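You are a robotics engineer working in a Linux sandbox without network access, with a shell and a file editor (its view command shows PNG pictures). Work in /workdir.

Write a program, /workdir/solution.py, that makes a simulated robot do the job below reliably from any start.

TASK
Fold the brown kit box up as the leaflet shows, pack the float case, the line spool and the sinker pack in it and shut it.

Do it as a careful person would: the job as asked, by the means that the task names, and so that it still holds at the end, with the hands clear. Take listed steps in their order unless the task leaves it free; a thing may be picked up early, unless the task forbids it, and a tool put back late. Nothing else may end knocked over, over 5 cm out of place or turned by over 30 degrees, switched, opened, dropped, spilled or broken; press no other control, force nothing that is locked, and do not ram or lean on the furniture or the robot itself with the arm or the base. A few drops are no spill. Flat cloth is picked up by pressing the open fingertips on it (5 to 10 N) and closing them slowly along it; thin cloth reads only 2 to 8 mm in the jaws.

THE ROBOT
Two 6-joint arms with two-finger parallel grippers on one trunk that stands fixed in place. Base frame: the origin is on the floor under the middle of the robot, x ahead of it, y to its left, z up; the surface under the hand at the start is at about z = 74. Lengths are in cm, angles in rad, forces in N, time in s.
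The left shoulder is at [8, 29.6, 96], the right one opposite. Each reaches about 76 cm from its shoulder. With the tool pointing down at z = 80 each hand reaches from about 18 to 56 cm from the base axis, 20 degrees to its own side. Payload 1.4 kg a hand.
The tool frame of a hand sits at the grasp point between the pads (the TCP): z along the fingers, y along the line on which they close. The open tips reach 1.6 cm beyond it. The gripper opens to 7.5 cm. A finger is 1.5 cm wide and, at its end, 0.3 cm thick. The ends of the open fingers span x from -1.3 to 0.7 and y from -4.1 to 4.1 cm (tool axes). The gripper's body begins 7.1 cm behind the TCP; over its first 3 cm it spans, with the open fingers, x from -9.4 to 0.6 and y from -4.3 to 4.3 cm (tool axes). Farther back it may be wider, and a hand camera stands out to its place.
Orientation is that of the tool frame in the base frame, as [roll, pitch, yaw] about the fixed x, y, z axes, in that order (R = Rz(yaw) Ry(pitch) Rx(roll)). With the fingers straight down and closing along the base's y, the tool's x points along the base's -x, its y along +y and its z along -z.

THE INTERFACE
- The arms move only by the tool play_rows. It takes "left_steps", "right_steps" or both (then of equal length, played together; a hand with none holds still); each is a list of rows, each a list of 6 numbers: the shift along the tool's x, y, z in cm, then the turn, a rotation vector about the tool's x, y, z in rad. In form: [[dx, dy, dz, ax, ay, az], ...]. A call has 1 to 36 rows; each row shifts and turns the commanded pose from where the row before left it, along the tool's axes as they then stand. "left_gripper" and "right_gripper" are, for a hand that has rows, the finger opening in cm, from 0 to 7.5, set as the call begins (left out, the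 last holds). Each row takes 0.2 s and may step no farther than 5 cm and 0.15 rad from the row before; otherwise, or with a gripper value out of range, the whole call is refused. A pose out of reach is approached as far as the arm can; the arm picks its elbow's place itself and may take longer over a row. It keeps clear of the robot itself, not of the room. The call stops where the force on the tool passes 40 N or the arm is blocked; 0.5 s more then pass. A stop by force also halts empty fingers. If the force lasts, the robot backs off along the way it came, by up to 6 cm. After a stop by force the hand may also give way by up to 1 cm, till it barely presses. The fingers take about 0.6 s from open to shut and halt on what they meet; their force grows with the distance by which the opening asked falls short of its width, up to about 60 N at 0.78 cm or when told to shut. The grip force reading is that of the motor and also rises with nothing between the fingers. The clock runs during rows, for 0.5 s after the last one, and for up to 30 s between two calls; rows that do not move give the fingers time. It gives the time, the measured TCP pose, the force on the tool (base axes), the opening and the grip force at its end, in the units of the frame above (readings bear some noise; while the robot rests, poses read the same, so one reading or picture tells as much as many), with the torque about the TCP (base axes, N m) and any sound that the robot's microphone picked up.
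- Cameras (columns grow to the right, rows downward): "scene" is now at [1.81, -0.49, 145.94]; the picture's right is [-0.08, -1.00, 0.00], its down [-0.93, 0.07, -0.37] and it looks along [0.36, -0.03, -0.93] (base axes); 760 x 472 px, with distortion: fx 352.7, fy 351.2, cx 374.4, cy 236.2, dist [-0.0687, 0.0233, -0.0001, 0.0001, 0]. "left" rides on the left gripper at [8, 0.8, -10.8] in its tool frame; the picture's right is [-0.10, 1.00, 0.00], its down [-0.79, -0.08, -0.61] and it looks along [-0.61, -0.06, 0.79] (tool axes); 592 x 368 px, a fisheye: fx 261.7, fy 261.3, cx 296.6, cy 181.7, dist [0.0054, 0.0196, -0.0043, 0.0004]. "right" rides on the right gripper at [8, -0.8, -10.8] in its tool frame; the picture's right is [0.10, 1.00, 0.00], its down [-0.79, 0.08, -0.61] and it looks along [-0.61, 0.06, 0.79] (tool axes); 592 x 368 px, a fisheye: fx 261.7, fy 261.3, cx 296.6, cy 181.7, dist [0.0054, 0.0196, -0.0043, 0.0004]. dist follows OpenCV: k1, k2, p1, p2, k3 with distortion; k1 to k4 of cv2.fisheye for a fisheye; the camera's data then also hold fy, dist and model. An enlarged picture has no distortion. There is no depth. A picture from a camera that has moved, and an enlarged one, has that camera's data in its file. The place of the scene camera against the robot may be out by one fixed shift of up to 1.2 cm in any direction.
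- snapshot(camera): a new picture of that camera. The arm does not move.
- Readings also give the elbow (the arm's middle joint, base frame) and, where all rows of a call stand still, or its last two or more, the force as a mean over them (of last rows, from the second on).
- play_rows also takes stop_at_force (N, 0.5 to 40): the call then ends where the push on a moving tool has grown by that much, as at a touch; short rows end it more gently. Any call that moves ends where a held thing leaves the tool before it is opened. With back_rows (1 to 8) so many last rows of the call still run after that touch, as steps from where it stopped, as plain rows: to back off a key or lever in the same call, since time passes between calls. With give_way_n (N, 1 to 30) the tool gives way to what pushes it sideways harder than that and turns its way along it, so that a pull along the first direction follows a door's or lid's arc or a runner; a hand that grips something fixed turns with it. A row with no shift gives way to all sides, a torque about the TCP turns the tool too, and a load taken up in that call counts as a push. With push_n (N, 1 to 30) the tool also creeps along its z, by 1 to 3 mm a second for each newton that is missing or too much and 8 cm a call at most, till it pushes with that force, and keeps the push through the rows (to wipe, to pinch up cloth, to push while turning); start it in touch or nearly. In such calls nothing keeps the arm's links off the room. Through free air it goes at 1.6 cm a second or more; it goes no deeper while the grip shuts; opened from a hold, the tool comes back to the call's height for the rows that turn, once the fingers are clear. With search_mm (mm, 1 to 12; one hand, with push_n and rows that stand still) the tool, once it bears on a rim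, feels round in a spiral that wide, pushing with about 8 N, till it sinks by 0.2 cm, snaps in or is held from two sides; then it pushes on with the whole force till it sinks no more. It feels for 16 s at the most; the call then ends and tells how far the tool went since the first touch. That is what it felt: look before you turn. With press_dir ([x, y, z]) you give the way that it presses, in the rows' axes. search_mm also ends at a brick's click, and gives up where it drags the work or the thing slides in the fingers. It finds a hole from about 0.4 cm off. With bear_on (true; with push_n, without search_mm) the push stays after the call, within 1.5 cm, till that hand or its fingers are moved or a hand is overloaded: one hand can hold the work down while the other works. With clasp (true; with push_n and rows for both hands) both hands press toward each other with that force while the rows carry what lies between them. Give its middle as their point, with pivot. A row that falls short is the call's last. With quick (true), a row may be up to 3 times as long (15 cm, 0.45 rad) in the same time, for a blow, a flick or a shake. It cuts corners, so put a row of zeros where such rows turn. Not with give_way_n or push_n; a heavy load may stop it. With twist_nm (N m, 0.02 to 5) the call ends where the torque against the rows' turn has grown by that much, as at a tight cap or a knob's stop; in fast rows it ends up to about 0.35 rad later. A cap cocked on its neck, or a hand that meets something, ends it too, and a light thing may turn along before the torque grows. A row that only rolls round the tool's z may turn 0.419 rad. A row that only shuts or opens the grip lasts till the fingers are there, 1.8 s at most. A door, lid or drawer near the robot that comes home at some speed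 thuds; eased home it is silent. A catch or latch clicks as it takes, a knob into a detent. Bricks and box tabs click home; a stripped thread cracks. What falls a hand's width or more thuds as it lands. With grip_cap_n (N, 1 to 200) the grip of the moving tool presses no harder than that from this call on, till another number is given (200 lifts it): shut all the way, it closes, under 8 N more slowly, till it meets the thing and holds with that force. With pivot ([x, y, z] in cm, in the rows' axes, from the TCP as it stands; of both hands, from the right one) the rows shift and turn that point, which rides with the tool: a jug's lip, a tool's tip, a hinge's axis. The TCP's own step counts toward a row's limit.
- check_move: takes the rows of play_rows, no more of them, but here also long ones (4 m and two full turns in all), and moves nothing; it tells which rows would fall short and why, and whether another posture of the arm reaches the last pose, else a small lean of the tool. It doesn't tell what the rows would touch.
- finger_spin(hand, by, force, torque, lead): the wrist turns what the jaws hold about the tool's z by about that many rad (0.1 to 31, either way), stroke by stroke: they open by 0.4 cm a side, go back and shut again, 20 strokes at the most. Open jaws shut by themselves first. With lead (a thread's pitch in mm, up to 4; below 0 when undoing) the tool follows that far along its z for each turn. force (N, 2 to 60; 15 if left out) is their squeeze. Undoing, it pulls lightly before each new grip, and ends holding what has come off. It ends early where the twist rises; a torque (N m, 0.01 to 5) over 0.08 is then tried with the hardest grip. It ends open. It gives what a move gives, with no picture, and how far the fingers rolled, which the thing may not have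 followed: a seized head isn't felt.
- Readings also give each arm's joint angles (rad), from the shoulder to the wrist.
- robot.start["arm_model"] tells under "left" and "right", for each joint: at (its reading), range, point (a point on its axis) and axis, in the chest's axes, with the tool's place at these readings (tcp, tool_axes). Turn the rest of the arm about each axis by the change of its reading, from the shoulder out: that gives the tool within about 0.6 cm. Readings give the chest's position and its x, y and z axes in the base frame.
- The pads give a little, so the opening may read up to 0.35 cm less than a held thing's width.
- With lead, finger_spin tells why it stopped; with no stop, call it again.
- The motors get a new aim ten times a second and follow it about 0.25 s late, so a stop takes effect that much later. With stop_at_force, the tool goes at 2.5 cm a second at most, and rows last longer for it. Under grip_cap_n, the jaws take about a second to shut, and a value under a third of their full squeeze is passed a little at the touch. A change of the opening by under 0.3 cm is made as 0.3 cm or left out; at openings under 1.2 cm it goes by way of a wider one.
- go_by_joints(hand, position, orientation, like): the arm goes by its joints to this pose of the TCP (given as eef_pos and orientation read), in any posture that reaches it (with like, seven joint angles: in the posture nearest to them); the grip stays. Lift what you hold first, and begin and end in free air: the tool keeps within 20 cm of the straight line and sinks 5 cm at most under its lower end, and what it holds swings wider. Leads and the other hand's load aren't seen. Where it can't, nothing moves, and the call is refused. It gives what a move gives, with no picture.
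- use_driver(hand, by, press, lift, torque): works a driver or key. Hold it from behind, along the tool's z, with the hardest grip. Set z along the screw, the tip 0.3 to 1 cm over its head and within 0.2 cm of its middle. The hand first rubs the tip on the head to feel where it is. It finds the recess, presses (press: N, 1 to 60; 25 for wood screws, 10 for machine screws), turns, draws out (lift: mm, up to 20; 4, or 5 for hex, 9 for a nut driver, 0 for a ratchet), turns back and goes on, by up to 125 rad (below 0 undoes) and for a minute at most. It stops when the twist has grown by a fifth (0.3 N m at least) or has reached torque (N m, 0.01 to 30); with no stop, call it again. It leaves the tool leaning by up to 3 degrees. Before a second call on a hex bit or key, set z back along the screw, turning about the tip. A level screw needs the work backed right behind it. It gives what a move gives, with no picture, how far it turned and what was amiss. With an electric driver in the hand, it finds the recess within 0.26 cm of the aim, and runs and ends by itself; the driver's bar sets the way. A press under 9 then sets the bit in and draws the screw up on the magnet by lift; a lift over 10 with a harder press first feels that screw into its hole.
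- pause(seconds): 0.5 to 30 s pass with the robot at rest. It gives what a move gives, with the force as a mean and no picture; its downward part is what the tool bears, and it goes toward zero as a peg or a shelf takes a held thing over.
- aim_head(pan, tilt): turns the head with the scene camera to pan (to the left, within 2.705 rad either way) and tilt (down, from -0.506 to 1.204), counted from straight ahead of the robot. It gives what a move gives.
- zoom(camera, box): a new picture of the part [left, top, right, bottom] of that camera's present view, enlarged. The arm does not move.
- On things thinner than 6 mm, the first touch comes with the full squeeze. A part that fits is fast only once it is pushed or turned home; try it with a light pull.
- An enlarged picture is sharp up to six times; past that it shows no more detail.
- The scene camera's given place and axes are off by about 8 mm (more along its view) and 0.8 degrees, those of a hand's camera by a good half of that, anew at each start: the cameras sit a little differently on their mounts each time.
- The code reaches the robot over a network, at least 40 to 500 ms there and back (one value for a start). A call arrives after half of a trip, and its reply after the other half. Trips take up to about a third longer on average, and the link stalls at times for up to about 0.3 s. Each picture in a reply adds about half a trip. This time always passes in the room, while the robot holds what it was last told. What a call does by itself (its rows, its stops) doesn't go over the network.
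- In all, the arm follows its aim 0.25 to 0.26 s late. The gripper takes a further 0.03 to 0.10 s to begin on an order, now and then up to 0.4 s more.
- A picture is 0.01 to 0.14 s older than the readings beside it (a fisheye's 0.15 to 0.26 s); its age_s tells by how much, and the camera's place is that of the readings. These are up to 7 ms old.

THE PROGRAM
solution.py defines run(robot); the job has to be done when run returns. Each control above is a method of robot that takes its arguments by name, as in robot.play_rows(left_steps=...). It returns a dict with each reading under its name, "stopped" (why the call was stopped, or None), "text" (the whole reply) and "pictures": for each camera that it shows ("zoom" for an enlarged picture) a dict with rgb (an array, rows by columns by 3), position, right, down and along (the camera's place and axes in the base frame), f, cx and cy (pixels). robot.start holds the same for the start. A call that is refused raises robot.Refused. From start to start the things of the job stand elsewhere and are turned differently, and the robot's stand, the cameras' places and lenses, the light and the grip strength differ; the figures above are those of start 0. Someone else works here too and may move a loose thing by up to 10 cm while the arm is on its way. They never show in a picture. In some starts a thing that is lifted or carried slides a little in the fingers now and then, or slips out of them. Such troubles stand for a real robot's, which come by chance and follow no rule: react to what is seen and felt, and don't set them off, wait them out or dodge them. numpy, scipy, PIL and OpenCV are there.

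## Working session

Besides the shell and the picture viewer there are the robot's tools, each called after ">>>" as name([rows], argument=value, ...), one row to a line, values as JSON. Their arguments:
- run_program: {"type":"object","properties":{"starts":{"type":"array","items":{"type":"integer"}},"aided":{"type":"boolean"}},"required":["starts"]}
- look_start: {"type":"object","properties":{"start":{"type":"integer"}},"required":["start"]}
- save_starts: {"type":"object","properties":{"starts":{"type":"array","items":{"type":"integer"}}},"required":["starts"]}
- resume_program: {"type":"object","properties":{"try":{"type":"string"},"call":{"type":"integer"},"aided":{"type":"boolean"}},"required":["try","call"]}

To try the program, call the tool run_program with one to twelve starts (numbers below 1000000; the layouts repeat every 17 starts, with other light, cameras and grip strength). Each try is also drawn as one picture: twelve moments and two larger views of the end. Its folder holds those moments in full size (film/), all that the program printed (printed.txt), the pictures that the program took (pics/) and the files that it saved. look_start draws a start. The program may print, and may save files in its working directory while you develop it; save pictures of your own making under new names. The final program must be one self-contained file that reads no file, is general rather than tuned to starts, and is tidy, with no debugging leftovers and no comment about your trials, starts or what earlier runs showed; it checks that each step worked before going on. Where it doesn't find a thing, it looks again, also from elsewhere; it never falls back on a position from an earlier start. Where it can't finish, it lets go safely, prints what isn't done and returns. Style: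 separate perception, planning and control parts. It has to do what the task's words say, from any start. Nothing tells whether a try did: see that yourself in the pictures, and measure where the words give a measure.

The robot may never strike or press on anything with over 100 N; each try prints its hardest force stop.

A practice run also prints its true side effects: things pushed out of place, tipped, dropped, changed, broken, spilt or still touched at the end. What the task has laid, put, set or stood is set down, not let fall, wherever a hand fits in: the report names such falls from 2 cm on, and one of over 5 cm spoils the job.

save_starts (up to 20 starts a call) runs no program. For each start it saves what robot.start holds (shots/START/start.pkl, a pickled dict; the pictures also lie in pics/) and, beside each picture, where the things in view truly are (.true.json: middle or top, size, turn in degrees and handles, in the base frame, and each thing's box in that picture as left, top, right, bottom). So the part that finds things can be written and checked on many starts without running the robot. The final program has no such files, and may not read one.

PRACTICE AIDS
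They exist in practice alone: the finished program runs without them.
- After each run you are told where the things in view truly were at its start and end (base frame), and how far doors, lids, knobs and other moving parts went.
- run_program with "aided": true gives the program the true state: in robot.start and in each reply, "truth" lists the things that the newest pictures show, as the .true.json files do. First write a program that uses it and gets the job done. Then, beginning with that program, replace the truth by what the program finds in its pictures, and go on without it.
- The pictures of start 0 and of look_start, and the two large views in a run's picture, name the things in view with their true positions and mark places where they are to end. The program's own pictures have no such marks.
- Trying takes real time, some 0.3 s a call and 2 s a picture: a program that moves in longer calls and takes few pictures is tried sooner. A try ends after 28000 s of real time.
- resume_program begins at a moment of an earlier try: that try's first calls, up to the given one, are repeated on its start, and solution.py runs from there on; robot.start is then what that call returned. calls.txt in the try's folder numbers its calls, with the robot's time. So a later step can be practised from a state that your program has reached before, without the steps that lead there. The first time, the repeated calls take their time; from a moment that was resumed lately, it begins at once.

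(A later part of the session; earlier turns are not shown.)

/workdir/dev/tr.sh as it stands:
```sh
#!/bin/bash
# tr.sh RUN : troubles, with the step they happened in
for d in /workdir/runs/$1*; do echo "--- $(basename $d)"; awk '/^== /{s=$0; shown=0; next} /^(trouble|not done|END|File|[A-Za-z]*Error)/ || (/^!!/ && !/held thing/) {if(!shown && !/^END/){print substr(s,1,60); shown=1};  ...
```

```bash
cd /workdir && r=$(ls runs | tail -1 | cut -c1-3) && dev/tr.sh $r | cut -c1-170
```

```text
--- 083_start102
   END 408 781s cpu 46 F=90 T=79 I=100 B=88 L=94 fl=86 s+=91 w+=92 fe+=90 be+=91 s-=90 w-=94 fe-=90 be-=90 B[36.1 -0.0]180
--- 083_start105
   END 414 871s cpu 82 F=90 T=80 I=99 B=88 L=94 fl=86 s+=91 w+=93 fe+=90 be+=90 s-=90 w-=93 fe-=90 be-=90 B[39.0 2.9]179
--- 083_start108
   END 395 765s cpu 46 F=90 T=80 I=99 B=88 L=94 fl=86 s+=91 w+=92 fe+=90 be+=90 s-=90 w-=92 fe-=90 be-=90 B[42.0 -0.4]181
--- 083_start112
   END 397 774s cpu 69 F=90 T=80 I=99 B=87 L=95 fl=86 s+=91 w+=94 fe+=90 be+=90 s-=90 w-=93 fe-=90 be-=90 B[41.5 3.1]179
--- 083_start113
   END 427 898s cpu 53 F=90 T=80 I=99 B=88 L=94 fl=86 s+=90 w+=93 fe+=90 be+=91 s-=90 w-=94 fe-=90 be-=91 B[36.4 0.3]179
--- 083_start114
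   END 411 897s cpu 60 F=90 T=81 I=98 B=88 L=94 fl=86 s+=91 w+=93 fe+=90 be+=90 s-=90 w-=94 fe-=90 be-=90 B[35.7 3.6]179
--- 083_start115
   END 411 820s cpu 66 F=90 T=80 I=99 B=88 L=93 fl=86 s+=91 w+=93 fe+=90 be+=90 s-=90 w-=93 fe-=90 be-=90 B[39.0 2.8]180
--- 083_start116
   END 424 778s cpu 43 F=90 T=80 I=99 B=88 L=94 fl=86 s+=91 w+=93 fe+=90 be+=90 s-=90 w-=94 fe-=90 be-=90 B[36.3 6.1]179
--- 083_start117
   END 391 821s cpu 77 F=90 T=80 I=99 B=88 L=93 fl=86 s+=90 w+=95 fe+=90 be+=90 s-=91 w-=94 fe-=90 be-=90 B[38.6 -2.7]0
--- 083_start118
== 2 fold side wall +1 #55 118s (45.6,18.1,210)  B[45.5 18.1
   !! 70 stopped in row 3 (left hand): the force on the tool passed its limit at 40 N (the readings are from after the  [1 -1 -1] [-0 -0 -0]
   trouble: stopped in row 3 (left hand): the force on the tool passed its limit at 40 N (the readings are from after the stop); the commanded pose is now the measured on
   END 438 775s cpu 58 F=90 T=80 I=99 B=88 L=94 fl=86 s+=90 w+=92 fe+=90 be+=90 s-=90 w-=93 fe-=90 be-=90 B[39.0 -1.7]180
```

```bash
cd /workdir && ls && ls src dev && wc -l src/* && grep -B8 -A6 '!! 70' runs/083_start118/log.txt | cut -c1-250
```

```text
dev
old
pics
runs
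shots
solution.py
src
start0
tmp
dev:
addcal.py
b.sh
brief.sh
data.py
dbg.py
e1.py
e2.py
e3.py
e4.py
e5.py
e6.py
e7.py
e8.py
e9.py
ed.py
fake.py
kin0.py
last.sh
lib0.py
mont.py
off.py
pic.py
start0.py
t1.py
t10.py
t11.py
t12.py
t13.py
t14.py
t15.py
t16.py
t17.py
t18.py
t19.py
t2.py
t20.py
t21.py
t22.py
t23.py
t24.py
t25.py
t26.py
t27.py
t28.py
t29.py
t3.py
t30.py
t31.py
t32.py
t33.py
t34.py
t35.py
t36.py
t37.py
t38.py
t39.py
t4.py
t40.py
t41.py
t42.py
t43.py
t44.py
t45.py
t46.py
t47.py
t48.py
t49.py
t5.py
t50.py
t51.py
t52.py
t53.py
t54.py
t55.py
t56.py
t57.py
t6.py
t7.py
t8.py
t9.py
tops.pkl
tr.sh
util.py
vis0.py
x1.py
x10.py
x11.py
x12.py
x13.py
x14.py
x15.py
x16.py
x17.py
x2.py
x3.py
x4.py
x5.py
x6.py
x7.py
x8.py
x9.py

src:
a_geom.py
b_box.py
c_vision.py
d_kin.py
e_plan.py
f_arm.py
g_eyes.py
h_job.py
i_seeing.py
j_steps.py
k_run.py
   110 src/a_geom.py
   129 src/b_box.py
   380 src/c_vision.py
   120 src/d_kin.py
   881 src/e_plan.py
   119 src/f_arm.py
    32 src/g_eyes.py
   222 src/h_job.py
   166 src/i_seeing.py
   420 src/j_steps.py
    28 src/k_run.py
  2607 total
 look #59 mis0 err [-0.0 0.1 -0.0][0 0 -0]  | prior [-0.0 0.0 0.0][0 0 0] 
  #60 132s l26[-13.8 6.0 -0.1] F[-1 1 -1] w0.0/41  B[35.8 12.5]211
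  #61 133s l4[-14.3 6.8 4.4] F[-1 -0 1] w0.0/41  B[35.8 12.4]211
 look #64 mis8 err [-0.1 -0.1 -0.0][0 0 -0]  | prior [0.7 -0.0 0.0][0 0 -1] 
  #65 138s l20[0.1 0.0 3.0] F[-1 -0 -1] w0.0/42 
 look #68 mis0 err [-0.0 -0.1 -0.0][-0 0 0]  | prior [-0.1 -0.0 0.0][0 0 -0] 
  #69 140s l5[0.2 -0.0 0.4] F[-1 1 0] w0.0/42 
  #70 141s l4[0.6 -0.6 -0.1] F[1 -1 1] w0.0/0 
!! 70 stopped in row 3 (left hand): the force on the tool passed its limit at 40 N (the readings are from after the  [1 -1 -1] [-0 -0 -0]
trouble: stopped in row 3 (left hand): the force on the tool passed its limit at 40 N (the readings are from after the stop); the commanded pose is now the measured one
  #71 142s r1[9.5 48.1 8.2] F[-0 1 -1] w5.2/0 
  #72 143s r3[9.6 48.0 12.6] F[1 -1 0] w5.2/0 
  #73 144s l1[0.5 -0.7 0.2] F[-1 -0 1] w0.0/0 
  #74 145s l3[0.6 -0.9 4.7] F[-1 -1 1] w0.0/0 
  #75 150s l23[-5.1 -31.6 24.2] F[0 0 1] w0.0/0 
```

```bash
cd /workdir && cat src/a_geom.py src/b_box.py src/f_arm.py src/g_eyes.py src/k_run.py
```

```text
"""Folds the kit box from its flat blank, packs the float case, the line spool and the sinker pack, and shuts the lid.

Perception fits a hinged model of the box, and colour patterns of the items, to the pictures of all three cameras.
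Planning chooses grips, places and routes by the arms' reach and clearance.
Control folds one crease after the other, checks each step, and tries a step again where it has failed."""

import contextlib
import copy
import functools
import heapq
import itertools
import re

import cv2
import numpy as np
from scipy.ndimage import binary_fill_holes
from scipy.optimize import least_squares
from scipy.sparse.csgraph import dijkstra
from scipy.spatial.transform import Rotation

# ======================================================================================
# Geometry helpers.  A pose is a pair (position, rotation matrix); lengths are in cm.
# ======================================================================================

HANDS = ("left", "right")
UP = np.array([0.0, 0.0, 1.0])
TABLE_Z = 74.0


class Trouble(Exception):
    """A step could not be done or did not have its effect."""


class NoWay(Trouble):
    """The hands cannot get at a thing where it stands."""


def other(hand):
    return "right" if hand == "left" else "left"


def vec(*values):
    return np.array(values, float)


def cross(a, b):
    return vec(a[1] * b[2] - a[2] * b[1], a[2] * b[0] - a[0] * b[2], a[0] * b[1] - a[1] * b[0])


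def unit(v):
    return np.asarray(v, float) / np.linalg.norm(v)


def sind(degrees):
    return np.sin(np.radians(degrees))


def cosd(degrees):
    return np.cos(np.radians(degrees))


def rot(w):
    """Rotation matrix of a rotation vector."""
    return cv2.Rodrigues(np.asarray(w, float))[0]


def turn(axis, degrees):
    return rot(unit(axis) * np.radians(degrees))


def rotvec(R):
    return Rotation.from_matrix(R).as_rotvec()


def frame(z, x):
    """Rotation whose z axis is `z` and whose x axis is as near to `x` as can be."""
    z = unit(z)
    x = unit(np.asarray(x, float) - z * (z @ x))
    return np.array([x, cross(z, x), z]).T


def straight(a, b, step=3.0, angle=0.12, rows=1):
    """Evenly spaced poses from `a` (left out) to `b`."""
    w = rotvec(a[1].T @ b[1])
    n = max(rows, int(np.ceil(max(np.linalg.norm(b[0] - a[0]) / step, np.linalg.norm(w) / angle))))
    return [(a[0] + (b[0] - a[0]) * i / n, a[1] @ rot(w * i / n)) for i in range(1, n + 1)]


def apart(a, b):
    """How unlike two poses are: their distance, and 1 cm for each 6 degrees between them."""
    return np.linalg.norm(a[0] - b[0]) + 10 * np.linalg.norm(rotvec(a[1].T @ b[1]))


def tool_at(point, R, on_tool=(0.0, 0.0, 1.6)):
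    """Tool pose that brings the tool's point `on_tool` (default: the fingertips) to `point`."""
    return np.asarray(point, float) - R @ np.asarray(on_tool, float), R


def shifted(pose, by):
    return pose[0] + by, pose[1]


def carried(pose, before, after):
    """A pose, changed as much as `after` differs from `before`."""
    return pose[0] + after[0] - before[0], after[1] @ before[1].T @ pose[1]


def backed(pose, distance):
    return pose[0] - distance * pose[1][:, 2], pose[1]


# ======================================================================================
# The kit box.  Its frame: origin on the table under the base's middle, v toward the lid,
# u across, z up.  Panels are given as they lie in the flat blank; angles are in degrees.
# ======================================================================================

CARD = 0.3


def _panels():
    """name -> (parent, a point of the crease, direction away from the crease, outline)."""
    def mirrored(half):
        return half + [(-u, v) for u, v in half[::-1]]

    table = {
        "base": (None, (0, 0), (0, 1), mirrored([(8.65, -8.15), (8.65, 8.15)])),
        "front": ("base", (0, -8.15), (0, -1), mirrored([(8.8, -13.25), (8.8, -8.15)])),
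        "top": ("front", (0, -13.25), (0, -1), mirrored([(8.4, -13.93), (8.4, -13.25)])),
        "inner": ("top", (0, -13.93), (0, -1), mirrored(
            [(3.05, -18.93), (3.15, -19.22), (6.4, -19.22), (6.5, -18.93), (8.1, -18.93), (8.4, -13.93)])),
        "back": ("base", (0, 8.15), (0, 1), mirrored([(8.65, 8.15), (8.65, 13.26)])),
        "lid": ("back", (0, 13.26), (0, 1), mirrored([(8.3, 13.26), (8.3, 28.55)])),
        "flap": ("lid", (0, 28.55), (0, 1), mirrored([(7.75, 28.55), (6.6, 33.0)])),
    }
    wall = [(8.65, -7.9), (13.77, -7.9), (13.77, 7.9), (8.65, 7.9)]
    ear = [(8.97, 7.82), (13.6, 7.82), (13.6, 11.8), (12.65, 13.8), (8.97, 13.8)]
    wing = [(8.2, 13.95), (9.3, 14.15), (10.2, 14.75), (11.4, 16.4), (12.55, 18.75), (12.55, 26.35), (8.2, 28.0)]
    for s, tag in ((1, "+"), (-1, "-")):
        table["side" + tag] = ("base", (8.65 * s, 0), (s, 0), [(s * u, v) for u, v in wall])
        table["wing" + tag] = ("lid", (8.2 * s, 22), (s, 0), [(s * u, v) for u, v in wing])
        for e, end in ((-1, "front"), (1, "back")):
            table[f"{end} ear{tag}"] = ("side" + tag, (11.3 * s, 7.82 * e), (0, e), [(s * u, e * v) for u, v in ear])
    return {name: (parent, vec(*at, CARD / 2), vec(*out, 0), np.array(outline, float))
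            for name, (parent, at, out, outline) in table.items()}


PANELS = _panels()
CREASES = [name for name in PANELS if name != "base"]


def _solid(outline):
    """A panel as half-spaces: its two faces first, then the sides of its convex hull."""
    hull = cv2.convexHull(outline.astype(np.float32))[:, 0].astype(float)
    side = np.roll(hull, -1, 0) - hull
    out = np.column_stack([side[:, 1], -side[:, 0], 0 * side[:, 0]]) / np.linalg.norm(side, axis=1)[:, None]
    return np.vstack([UP, -UP, out]), np.r_[CARD, 0, (out[:, :2] * hull).sum(1)]


SOLIDS = {name: _solid(outline) for name, (*_, outline) in PANELS.items()}


class Box:
    """Pose of the base and angles of all creases."""

    def __init__(self, origin, R, angles=None):
        self.origin, self.R = np.asarray(origin, float), R
        self.angles = dict(angles or dict.fromkeys(CREASES, 0.0))
        self.placed = {"base": (self.origin, R)}

    @classmethod
    def on_table(cls, x, y, yaw, angles=None):
        return cls((x, y, TABLE_Z), turn(UP, yaw), angles)

    @property
    def yaw(self):
        return np.degrees(np.arctan2(self.R[1, 0] - self.R[0, 1], self.R[0, 0] + self.R[1, 1]))

    def point(self, *uvz):
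        return self.origin + self.R @ vec(*uvz)

    def way(self, *uvz):
        return self.R @ vec(*uvz)

    def local(self, points):
        return (points - self.origin) @ self.R

    def folded(self, angles):
        return Box(self.origin, self.R, {**self.angles, **angles})

    def moved(self, by=(0, 0, 0), R=np.eye(3), about=None):
        about = self.origin if about is None else about
        return Box(about + R @ (self.origin - about) + by, R @ self.R, self.angles)

    def place(self, name):
        """The shift and rotation that take a panel from the flat blank to where it is."""
        if name not in self.placed:
            parent, at, out, _ = PANELS[name]
            shift, R = self.place(parent)
            folded = R @ rot(vec(out[1], -out[0], 0) * np.radians(self.angles[name]))
            self.placed[name] = (shift + R @ at - folded @ at, folded)
        return self.placed[name]

    @property
    def placements(self):
        return {name: self.place(name) for name in PANELS}

    def on_panel(self, panel, u, v, z=CARD / 2):
        shift, R = self.place(panel)
        return shift + R @ vec(u, v, z)

    def solids(self):
        """The corners of each panel."""
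        return [shift + PANELS[name][3] @ R[:, :2].T + R[:, 2] * CARD / 2 for name, (shift, R) in self.placements.items()]

    def hinge_axes(self):
        return np.array([self.place(name)[1] @ cross(PANELS[name][2], UP) for name in CREASES])

    def distance(self, points, without=()):
        """Roughly how far each point is from the nearest panel."""
        return np.min([((points - shift) @ (R @ SOLIDS[name][0].T) - SOLIDS[name][1]).max(1)
                       for name, (shift, R) in self.placements.items() if name not in without], 0)

    def toward(self, goal, share):
        R = rot(rotvec(goal.R @ self.R.T) * share) @ self.R
        return Box(self.origin + (goal.origin - self.origin) * share, R,
                   {name: a + (goal.angles[name] - a) * share for name, a in self.angles.items()})

    def levelled(self):
        return Box.on_table(*self.origin[:2], self.yaw, self.angles)

    def rolled(self, side, degrees):
        """Tipped on the table about a line along v, so that the given side goes up."""
        low = "side+" if side * degrees < 0 else "side-"
        u = (13.77 if degrees > 0 and self.angles[low] < 20 else 8.8) * (1 if low == "side+" else -1)
        return self.moved(R=turn(self.way(0, -side, 0), degrees), about=self.point(u, 0, 0))

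    def pitched(self, degrees):
        """Tipped on the table about the lid's crease, so that the front goes up."""
        return self.moved(R=turn(self.way(-1, 0, 0), degrees), about=self.point(0, 13.26, 0))


# ======================================================================================
# Control: the arms
# ======================================================================================

class Stopped(Trouble):
    """A move ended early or fell short."""


class Arms:
    """Turns true tool poses into rows, and readings into true tool poses."""

    LAG = np.radians([0.12, 0.38, 0.18, 0.26, 0.25, 0.2])      # by which friction holds each joint back

    def __init__(self, robot):
        self.robot, self.reply = robot, robot.start
        self.models = {hand: Kinematics(robot.start, hand) for hand in HANDS}
        self.kinematics, self.calibration = dict(self.models), {hand: Calibration(self.models[hand]) for hand in HANDS}
        self.aim, self.sent, self.heading, self.laden, self.clicks = {}, {}, {}, {}, 0
        for hand in HANDS:
            self.restart(hand)

    def restart(self, hand):
        self.aim[hand], self.sent[hand], self.heading[hand] = self.pose(hand), self.reading(hand), np.zeros(6)

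    def relax(self, hand):
        """Command the pose at which the hand stands; where a row falls short under load, the two stay apart."""
        position, orientation, like = (list(map(float, self.reply[f"{hand}_{key}"])) for key in ("eef_pos", "orientation", "joint angles"))
        with contextlib.suppress(self.robot.Refused):
            self.reply = self.robot.go_by_joints(hand=hand, position=position, orientation=orientation, like=like)

    def realign(self, hand):
        """In free air the tool stands where it is commanded to; take a mismatch as an error in what was sent."""
        (p, R), (q, Q) = self.pose(hand), self.aim[hand]
        if np.linalg.norm(p - q) > 0.3 or np.linalg.norm(rotvec(R @ Q.T)) > 0.02:
            self.sent[hand] = self.sent[hand][0] + p - q, R @ Q.T @ self.sent[hand][1]

    def recalibrate(self, calibration):
        self.calibration = calibration
        for hand in HANDS:
            self.aim[hand], self.kinematics[hand] = self.pose(hand), calibration[hand].arm

    def reading(self, hand):
        return (np.array(self.reply[hand + "_eef_pos"], float),
                Rotation.from_euler("xyz", self.reply[hand + "_orientation"]).as_matrix())

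    def joints(self, hand):
        return np.array(self.reply[hand + "_joint angles"])[Kinematics.JOINTS]

    def pose(self, hand):
        return self.calibration[hand].true(self.reading(hand), self.joints(hand))

    def tip(self, hand, on_tool=(0.0, 0.0, 1.6)):
        p, R = self.pose(hand)
        return p + R @ on_tool

    def opening(self, hand):
        return self.reply[hand + "_gripper_width"]

    def rows(self, hand, poses):
        kinematics, rows = self.kinematics[hand], []
        last = kinematics.solve(self.aim[hand])[0]
        for pose in poses:
            q = kinematics.solve(pose)[0]
            self.heading[hand] = np.clip(self.heading[hand] + (q - last) / 0.004, -1, 1)
            p, R = self.sent[hand]
            goal = self.calibration[hand].read(pose, q, self.LAG * self.heading[hand])
            shift, spin = R.T @ (goal[0] - p), rotvec(R.T @ goal[1])
            shift, spin = (v * min(1.0, most / (np.linalg.norm(v) + 1e-9)) for v, most in ((shift, 4.95), (spin, 0.149)))
            rows.append([*map(float, shift), *map(float, spin)])
            self.aim[hand], self.sent[hand], last = pose, (p + R @ shift, R @ rot(spin)), q
        return rows

    def play(self, paths, grips=None, **options):
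        """Take each hand through its poses, the hands in step; raises Stopped where an arm did not follow."""
        last, dense = {hand: self.aim[hand] for hand in paths}, {hand: [] for hand in paths}
        for poses in zip(*paths.values()):
            n = max(len(straight(last[hand], pose, 4.5, 0.125)) for hand, pose in zip(paths, poses))
            for hand, pose in zip(paths, poses):
                dense[hand] += straight(last[hand], pose, 4.5, 0.125, n)
                last[hand] = pose
        options.update({hand + "_gripper": float(np.clip(width, 0, 7.5)) for hand, width in (grips or {}).items()})
        while dense[hand]:
            steps = {hand + "_steps": self.rows(hand, poses[:36]) for hand, poses in dense.items()}
            self.reply = self.robot.play_rows(**steps, **options)
            stopped, short = self.reply["stopped"], [hand for hand in paths for key in self.reply if key.startswith(hand + " hand out of reach")]
            self.clicks += self.reply["text"].count("click")
            resting = {hand: [self.aim[hand]] * 2 for hand in HANDS if hand not in paths}
            for hand in short:
                self.relax(hand)
            for hand in HANDS if stopped else short:
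                self.restart(hand)
            brushed = re.search(r"row (\d+) \((\w+) hand\): the held thing left", stopped or "")
            if brushed and brushed[2] not in self.laden:
                if resting:
                    self.play(resting)
                return self.play({hand: poses[int(brushed[1]) - 1:] for hand, poses in dense.items()}, **options)
            if stopped or short:
                raise Stopped(stopped or f"{short[0]} hand out of reach")
            dense = {hand: poses[36:] for hand, poses in dense.items()}

    def follow(self, hand, poses, grip=None, **options):
        self.play({hand: poses}, None if grip is None else {hand: grip}, **options)

    def go(self, hand, pose, rows=1, step=3.0, **options):
        self.follow(hand, straight(self.aim[hand], pose, step, rows=rows), **options)

    def hold_still(self, hand, rows=2, **options):
        self.follow(hand, [self.aim[hand]] * rows, **options)

    def wait(self, seconds):
        self.reply = self.robot.pause(seconds=seconds)

    def pushing(self, hand, pose, force, on_tool=(0.0, 0.0, 1.6)):
        """The aim with which a hand exerts a force, or as much of it as the robot allows."""
        kinematics = self.kinematics[hand]
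        aims = (kinematics.pushing(pose, share * force, pose[0] + pose[1] @ on_tool) for share in np.linspace(1, 0.125, 8))
        return next((aim for aim in aims if Stance(kinematics, aim).allowed()), pose)


class Eyes:
    """Takes pictures, and corrects their cameras by the calibration."""

    def __init__(self, arms):
        self.arms, self.scene_error, self.casts, self.wide = arms, (np.zeros(3), np.eye(3)), {}, None

    def corrected(self, camera, picture):
        arms, view = self.arms, View(picture, self.casts.get(camera))
        self.casts[camera] = view.cast
        return view.moved(*(self.scene_error if camera == "scene"
                            else arms.calibration[camera].view(arms.reading(camera), arms.joints(camera))))

    def view(self, camera):
        view = self.corrected(camera, self.arms.robot.snapshot(camera=camera)["pictures"][camera])
        if camera == "scene":
            self.wide = view
        return view

    def close_view(self, points, margin):
        """The scene camera's view of some points and a margin round them, enlarged."""
        pixels = self.wide.pixels(np.vstack([points + margin * vec(x, y, 0) for x in (-1, 1) for y in (-1, 1)]))
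        size = np.array(self.wide.hue.shape[::-1])
        low = np.clip(pixels.min(0), 0, size - 100)
        part = [int(value) for value in (*low, *np.clip(pixels.max(0), low + 100, size))]
        return self.corrected("scene", self.arms.robot.zoom(camera="scene", box=part)["pictures"]["zoom"])

    def correct_scene(self, view, true):
        """Take it that the scene camera, which was believed to be at `view`, is at `true`."""
        R = true.axes @ np.linalg.inv(view.axes)
        self.scene_error = true.eye + R @ (self.scene_error[0] - view.eye), R @ self.scene_error[1]


def attempt(job, step, tries=4):
    """Do a step; after a failure let go of the box, find the things again and try it a little differently."""
    last = None
    for failures in range(tries):
        job.room.whim = 0.5 * failures
        try:
            if last:
                job.recover(last)
            return step()
        except (Trouble, job.arms.robot.Refused, np.linalg.LinAlgError) as trouble:
            print(f"trouble: {trouble}")
            last = trouble
    raise Trouble("it failed too often")


def run(robot):
    job = Job(robot)
    steps = job.steps()
    try:
        while steps:
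            attempt(job, steps[0][1])
            del steps[0]
    except Trouble:
        print("not done:", "; ".join(what for what, _ in steps))
    finally:
        job.let_go()
```

```bash
cd /workdir && cat src/h_job.py src/i_seeing.py
```

```text
# ======================================================================================
# Control: handling the box
# ======================================================================================

TOUCH_DOWN = (4, 2.5, 1.5, 0.8, 0.4)      # the heights by which a fingertip comes down gently


class Handling:
    """The box as it is believed to stand, the hands' holds on it, and the moves that all steps share."""

    def __init__(self, robot):
        self.arms = Arms(robot)
        self.eyes = Eyes(self.arms)
        self.room = Room(self.arms.kinematics, Table(np.ones(MAP.shape, bool)))
        self.box, self.press, self.cargo, self.grips, self.packed = NO_BOX, None, None, self.arms.laden, {}

    # ---- free moves

    def beside(self, hand):
        """The stance of the other arm."""
        return self.room.stance(other(hand), self.arms.pose(other(hand)), self.arms.opening(other(hand)))

    def travel(self, hand, pose, opening=None):
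        arms = self.arms
        path = route(self.room, self.box, hand, arms.aim[hand], pose, arms.opening(hand) if opening is None else opening, self.beside(hand))
        arms.follow(hand, path + [pose], opening, **({} if opening is None else {"grip_cap_n": 200}))
        arms.realign(hand)

    def park(self, hand):
        if np.linalg.norm(self.arms.aim[hand][0] - PARKED[hand][0]) > 3:
            self.travel(hand, PARKED[hand])

    def withdraw(self, hand, by):
        """Shift a hand, as far as it reaches."""
        poses = straight(self.arms.aim[hand], shifted(self.arms.aim[hand], by), 1.5)
        poses = list(itertools.takewhile(lambda pose: self.room.within_reach(hand, pose), poses))
        if poses:
            self.arms.follow(hand, poses)

    def make_way(self, hand, moments):
        """Move a free hand aside if it is in the way at one of these (box, the other arm's stance) moments."""
        def in_the_way(pose, as_it_is=False):
            stance = self.room.stance(hand, pose, self.arms.opening(hand))
            stance.room *= 2
            least = self.room.strain(NO_BOX, stance) if as_it_is else 0
            return max(self.room.strain(box, stance, beside) for box, beside in moments) > max(0.3, least)

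        if in_the_way(self.arms.aim[hand], as_it_is=True):
            aside = vec(0, 1 if hand == "left" else -1, 0)
            poses = (shifted(self.arms.aim[hand], far * unit(way)) for far in (6, 12) for way in (UP, UP + aside, aside))
            self.travel(hand, next(itertools.filterfalse(in_the_way, poses), PARKED[hand]))

    def approach(self, hand, pose_at, opening, **doubts):
        """Go to a pose that depends on the box's place and look from there, till the box is where it was expected."""
        for _ in range(3):
            pose = pose_at(self.box)
            if other(hand) not in self.grips and not self.press:
                self.make_way(other(hand), [(NO_BOX, self.room.stance(hand, pose, opening or 0))])
            self.travel(hand, pose, opening)
            self.look(hand, **doubts)
            if np.linalg.norm(pose_at(self.box)[0] - pose[0]) < 3:
                return
        raise Trouble("the box does not stay in its place")

    # ---- pinching

    def take(self, grip, steep):
        """Pinch a panel, coming `steep` degrees steeper than it stands; the panel turns up into the jaws."""
        arms, hand = self.arms, grip.hand
        self.approach(hand, lambda box: backed(grip.steep(box, steep), 4), grip.opening(steep))
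        arms.follow(hand, [backed(grip.steep(self.box, steep), back) for back in (4, 2.6, 1.3, 0, 0)])
        self.box = self.box.folded({grip.panel: self.box.angles[grip.panel] + steep})
        arms.go(hand, grip.pose(self.box), rows=4, grip=0, grip_cap_n=200)
        arms.hold_still(hand, 1, grip=0)
        self.grips[hand] = grip
        self.check_grips()

    def check_grips(self):
        for hand, grip in list(self.grips.items()):
            if not 0.1 < self.arms.opening(hand) < 1.2:
                del self.grips[hand]
                raise Trouble(f"the {hand} hand does not hold the {grip.panel}")

    def release(self, hand, opening=4.0):
        self.arms.hold_still(hand, 1, grip=opening, grip_cap_n=200)
        self.grips.pop(hand, None)
        self.withdraw(hand, -4.5 * self.arms.aim[hand][1][:, 2])

    def carry(self, *states, pulls=(0, 0), step=2.5, angle=0.09):
        """Take the box through the given states, with all hands that grip it.

        The hands pull the lid taut between them, with a force that runs through the values of `pulls`."""
        boxes = []
        for goal in states:
            last = (boxes or [self.box])[-1]
            between = [last.toward(goal, share) for share in (0, 0.5, 1)]
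            n = max(sum(len(straight(grip.pose(a), grip.pose(b), step, angle)) for a, b in zip(between, between[1:]))
                    for grip in self.grips.values())
            boxes += [last.toward(goal, i / n) for i in range(1, n + 1)]
        paths, shares = {}, np.linspace(0, 1, len(boxes) + 1)[1:]
        for hand, grip in self.grips.items():
            q, Q = grip.pose(self.box)
            p, R = (q, Q) if pulls[0] else self.arms.aim[hand]
            tensions = np.interp(shares, np.linspace(0, 1, len(pulls)), pulls) * (1 if grip.panel == "flap" else -1)
            paths[hand] = []
            for box, share, tension in zip(boxes, shares, tensions):
                t, T = grip.pose(box)
                pose = t + (p - q) * (1 - share), rot(rotvec(R @ Q.T) * (1 - share)) @ T
                paths[hand].append(self.arms.kinematics[hand].pushing(pose, box.place("lid")[1][:, 1] * tension, box.on_panel("lid", 0, 28.55)))
        try:
            self.arms.play(paths)
        finally:
            self.box = min([self.box] + boxes, key=lambda box: sum(apart(grip.pose(box), self.arms.pose(hand)) for hand, grip in self.grips.items()))
        self.box = boxes[-1]
        self.check_grips()

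    def bring(self, place):
        """Carry the box to a place with the one hand that grips it, the other hand making way."""
        (holder, grip), = self.grips.items()
        states = [self.box.toward(place, share) for share in (0.25, 0.5, 0.75, 1)]
        self.make_way(other(holder), [(state, self.room.holding(grip, state)) for state in states])
        self.carry(place)

    def crease(self, rest, over, pull=0):
        """Fold by way of `rest` to `over`, let the crease set, and come back."""
        self.carry(rest, over, pulls=(0, pull, pull, pull))
        self.arms.wait(7)
        self.carry(rest, pulls=(pull, 0))

    # ---- pinning

    def hold_down(self, press):
        """Pin the box to the table."""
        arms, hand, high = self.arms, press.hand, 3 if self.box.angles["side+"] < 20 else 7
        self.approach(hand, lambda box: press.pose(box, high), 0)
        arms.follow(hand, [press.pose(self.box, height) for height in (high, 3, 1.8, 0.9, 0.5)])
        self.press = press
        arms.go(hand, arms.pushing(hand, press.pose(self.box), -PINNING * UP, press.on_tool), rows=4)

    def clamp(self, grip):
        """Pin the box to the table by a side wall, which is held upright."""
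        self.take(grip, 0)
        self.press, self.box = self.grips.pop(grip.hand), self.box.folded({grip.panel: UPRIGHT})
        self.arms.go(grip.hand, self.arms.pushing(grip.hand, grip.pose(self.box), -PINNING * UP), rows=4)

    def let_up(self):
        press, self.press = self.press, None
        self.arms.follow(press.hand, [shifted(self.arms.pose(press.hand), 0.5 * UP)])
        if isinstance(press, Grip):
            self.release(press.hand)
        else:
            self.withdraw(press.hand, (4.5 if self.box.angles["side+"] < 20 else 7.5) * UP)

    def push_blank(self, push, place):
        """Push the flat blank to a place, with fingertips that slide on the table."""
        arms, hand, before = self.arms, push.fork.hand, self.box
        self.approach(hand, lambda box: push.pose(box, 1.5, 4), 0)
        box = self.box

        def sliding(pose, along):
            return arms.pushing(hand, pose, along - 4 * UP, push.on_tool)

        if np.linalg.norm(box.origin - before.origin) < 1.5:
            poses = [push.pose(box, off) for off in (1.5, 0.75)] + [push.pose(box.toward(place, share)) for share in np.linspace(0, 1, 16)]
            arms.follow(hand, [push.pose(box, 1.5, height) for height in (*TOUCH_DOWN, 0)] + [sliding(poses[0], 0)] * 2
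                        + [sliding(pose, 2 * unit(poses[-1][0] - poses[0][0])) for pose in poses[1:]] + [sliding(poses[-1], 0)])
            self.box = place
            arms.follow(hand, [push.pose(place, off, height) for off, height in ((0.3, 0), (1, 0.6), (1, 2.5), (1, 4))])
            self.look(hand)

    # ---- carrying items

    def check_item(self, hand, item):
        if abs(self.arms.opening(hand) - item.size[1]) > 0.8:
            self.cargo, self.room.loads[hand] = None, NO_LOAD
            raise Trouble(f"the {hand} hand does not hold the {item.name}")

    def lay_item(self, pick, goal, high):
        arms, hand = self.arms, pick.hand
        arms.follow(hand, [pick.pose(goal, height) for height in (*np.arange(high, 2, -1.5), 1.3, 0.5, 0, -0.3, -0.3)])
        self.check_item(hand, goal)
        if arms.pose(hand)[0][2] > pick.pose(goal)[0][2] + 2.3:
            arms.go(hand, pick.pose(goal, high))
            raise Trouble(f"the {goal.name} does not go down")
        arms.hold_still(hand, 2, grip=goal.size[1] + 0.8)
        self.cargo, self.room.loads[hand], self.room.items[goal.name] = None, NO_LOAD, goal
        arms.follow(hand, [pick.pose(goal, height) for height in (0.5, 1.5, 3, 5, 7.5)])

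    # ---- letting go

    def put_back(self):
        if self.cargo:
            pick, item = self.cargo
            self.check_item(pick.hand, item)
            self.travel(pick.hand, pick.pose(item, 4))
            self.lay_item(pick, item, 4)

    def let_go(self):
        """Set down what is held, and take both hands away."""
        for move in (self.put_back, self.lower, self.open_hands, *(functools.partial(self.park, hand) for hand in HANDS)):
            with contextlib.suppress(Trouble):
                move()

    def lower(self):
        for hand, grip in list(self.grips.items()):
            if not 0.1 < self.arms.opening(hand) < 1.2 or len(self.grips) > 1 and hand == list(self.grips)[-1]:
                self.release(hand)
                self.box = self.box.folded({grip.panel: 0.55 * self.box.angles[grip.panel]})
        if self.grips and self.box.R[2, 2] < cosd(4):
            self.bring(self.box.levelled())

    def open_hands(self):
        """A hand that pins the box down leaves last."""
        for hand in HANDS:
            if np.linalg.norm(self.arms.aim[hand][0] - PARKED[hand][0]) > 3 and not (self.press and self.press.hand == hand):
                opening = self.arms.opening(hand)
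                self.release(hand, max(4.5, opening) if opening > 0.1 else 0)
        if self.press:
            self.let_up()
        self.box = self.box.levelled()


# ======================================================================================
# Control: keeping track of the things
# ======================================================================================

class Seeing(Handling):
    """Looks, and corrects what is believed of the arms, the box and the items."""

    FLAT = [0.01] * len(CREASES)
    DOUBTS = {"back": 6, "lid": 8, "flap": 10, "side": 3, "front": 4, "top": 3, "inner": 3, "wing": 3, "front ear": 1, "back ear": 1}
    MISFIT = 14         # cm2 on which a picture may differ from the box
    LIKENESS = 0.63     # how well a picture has to fit an item; 0.2 less will do for a close look at its known place

    # ---- at the start

    def survey(self):
        for hand in HANDS:
            self.park(hand)
        for pan in (0.0, 0.15, -0.15):
            self.arms.reply = self.arms.robot.aim_head(pan=pan, tilt=1.03)
            if self.find_blank() and self.calibrate():
                return self.map_table()
        raise Trouble("the flat blank is not found")

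    def map_table(self):
        """Find the free part of the table top and the items on it; the hands' cameras help where the scene camera fails."""
        room, scene = self.room, self.eyes.view("scene")
        room.table = Table(find_top(scene, self.box.solids()))
        self.watch_items()
        missing = [name for name in Item.SIZES if name not in room.items]
        if missing or scene.glare(MAP.points)[room.table.top].mean() > 0.04:
            views = self.look_round()
            room.table = Table(find_top(scene, self.box.solids(), views))
            for name in missing:
                self.search_views(name, views)

    def look_round(self):
        """Views of the table through each hand's camera, from several places."""
        views = []
        for hand, side in zip(HANDS, (1, -1)):
            for ahead in (20, 10, 0):
                with contextlib.suppress(Trouble):
                    self.travel(hand, shifted(PARKED[hand], ahead * vec(1, -0.6 * side, 0)))
                    views.append(self.eyes.view(hand))
        return views

    def find_blank(self):
        view = self.eyes.view("scene")
        top = MAP.cover([MAP.points[find_top(view)]], view.eye)
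        box = Evidence(view, top).place(Box.on_table(*MAP.points[top].mean(0)[:2], 0), range(-180, 180, 6), 40)
        box, _, count = fit_box([(view, 1.5, 1)], box, [3, 3, 0.01, 0.01, 0.01, 5] + self.FLAT, reach=2.5)
        if count > 120:
            self.box, self.room.table = box.levelled(), Table(find_top(view, box.solids()))
            self.watch_items()
        return count > 120

    def calibrate(self):
        """Look at the flat blank from many sides, to learn the errors of the arms and the cameras."""
        arms, eyes, sightings, free = self.arms, self.eyes, [], [4, 4, 4, 6, 6, 6] + self.FLAT
        arms.recalibrate({hand: Calibration(arms.models[hand]) for hand in HANDS})
        before = fit_box([(eyes.close_view(np.vstack(self.box.solids()), 8), 0.01, 0.01)], self.box, free)[0]
        for hand in HANDS:
            for pose in plan_views(self.room, self.box, hand):
                self.travel(hand, pose, 7.5)
                view = eyes.view(hand)
                guess = Evidence(view, MAP.depth(~MAP.cover(self.box.solids(), view.eye)) < 7).place(self.box, range(-9, 10, 3), 7)
                seen, _, count = fit_box([(view, 0.01, 0.01)], guess, free)
                if count > 60:
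                    sightings.append((hand, arms.reading(hand), arms.joints(hand), seen))
            self.park(hand)
        view = eyes.close_view(np.vstack(self.box.solids()), 8)
        after, _, count = fit_box([(view, 0.01, 0.01)], before, free)
        if count < 120 or np.linalg.norm(after.origin - before.origin) > 0.7:
            return False
        calibration, self.box, misfits = calibrate(arms.models, sightings, self.box)
        arms.recalibrate(calibration)
        eyes.correct_scene(view, fit_box([(view, 1.5, 1)], self.box, [0.001] * 6 + self.FLAT)[1][0])
        return all(sum(sighting[0] == hand and misfit < 5 for sighting, misfit in zip(sightings, misfits)) >= 4 for hand in HANDS)

    # ---- the box

    def look(self, hand=None, **doubts):
        """Fit the box to new pictures, among which that of `hand` counts most; `doubts` are those of creases, in degrees."""
        box, eyes = self.box if self.grips else self.box.levelled(), self.eyes
        locked = ("front", "top", "inner", "side") if box.angles["inner"] > 95 else ()
        doubts = {name: 0.5 if name.rstrip("+-") in locked else doubts.get(name, self.DOUBTS[name.rstrip("+-")]) for name in CREASES}
        doubt = [*((1.5, 1.5, 1, 5, 5, 4) if self.grips else (1.5, 1.5, 0.03, 0.2, 0.2, 4)), *doubts.values()]
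        views = [(eyes.close_view(np.vstack(box.solids()), 13), 0.1, 0.1)]
        views += [(eyes.view(camera), *((0.06, 0.15) if camera == hand else (0.25, 0.6)))
                  for camera in HANDS if not (self.press and self.press.hand == camera)]
        holds = [(grip, self.arms.pose(holder)) for holder, grip in self.grips.items()]
        box = follow_box(views, self.room.table.top, box, doubt, holds, self.MISFIT)
        if not holds and box.origin[0] < self.room.table.edge - 2:
            raise Trouble("the box is not on the table")
        self.box = box
        for grip, pose in holds:
            grip.settle(self.box, pose)

    def look_anew(self):
        """Find the box again when little is known of how it stands; the lid may have sprung back."""
        believed = self.box
        for kept in (0.55, 1):
            with contextlib.suppress(Trouble):
                self.box = believed.folded({name: kept * believed.angles[name] for name in ("back", "lid")})
                return self.look(**{name: 10 if "ear" in name else 25 for name in CREASES})
        raise Trouble("the box is not found again")

    def check_fold(self, panel, least):
        self.look(**{panel: 15})
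        if self.box.angles[panel] < least:
            raise Trouble(f"the {panel} has sprung back")

    # ---- the items

    def inside(self, item):
        return max(abs(self.box.local(item.centre)[:2])) < 8

    def vacant(self, name):
        """A test of where an item's middle can be: on the table, and clear of the other items."""
        items = [*self.room.items.values(), *(in_box(packed, slot[:2], self.box, slot[2]) for packed, slot in self.packed.items())]
        return lambda points: np.all([self.room.table.margin(points) > 1] + [item.distance(points) > 1.5 for item in items if item.name != name], 0)

    def note_item(self, view, score, item, least=LIKENESS):
        """Refine a likely find in `view(item)`, and keep it if the item is really there."""
        if score > least - 0.15:
            score, item = find_item(view(item), self.vacant(item.name), item.name, item.centre, 1.5, item.yaw + np.arange(-12, 13, 3), 7)
        if score > least:
            self.room.items[item.name] = item
        return score > least

    def watch_items(self):
        """See where the items lie that are not packed and not hidden."""
        view = self.eyes.view("scene")
        for name in Item.SIZES:
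            if name not in self.packed:
                item, vacant = self.room.items.get(name), self.vacant(name)
                if not item or not self.note_item(lambda _: view, *find_item(view, vacant, name, item.centre, 2, [item.yaw])):
                    self.note_item(lambda found: self.eyes.close_view(found.centre, 13), *search_item(view, vacant, name, self.room.table))

    def look_at_item(self, name, hand):
        """Look for an item round its known place with a hand's camera; tells whether it was seen."""
        known, view = self.room.items[name], self.eyes.view(hand)
        score, item = find_item(view, self.vacant(name), name, known.centre, 12, known.yaw + np.arange(0, 360, 15))
        return self.note_item(lambda _: view, score, item, self.LIKENESS - 0.2 * item.matches(known))

    def search_views(self, name, views):
        """Look for an item all over the table, in the one of some hands' views that shows it best."""
        vacant = self.vacant(name)
        finds = [(*search_item(view, lambda points: vacant(points) & view.near(points), name, self.room.table), view) for view in views]
        if finds:
            score, item, view = max(finds, key=lambda find: find[0])
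            self.note_item(lambda _: view, score, item)

    def locate(self, name):
        """Find an item anew: with the scene camera, and failing that with the hands' cameras."""
        self.room.items.pop(name, None)
        self.watch_items()
        if name not in self.room.items:
            for hand in HANDS:
                self.park(hand)
            self.watch_items()
        if name not in self.room.items:
            self.search_views(name, self.look_round())
        if name not in self.room.items:
            raise Trouble(f"the {name} is not found")
```

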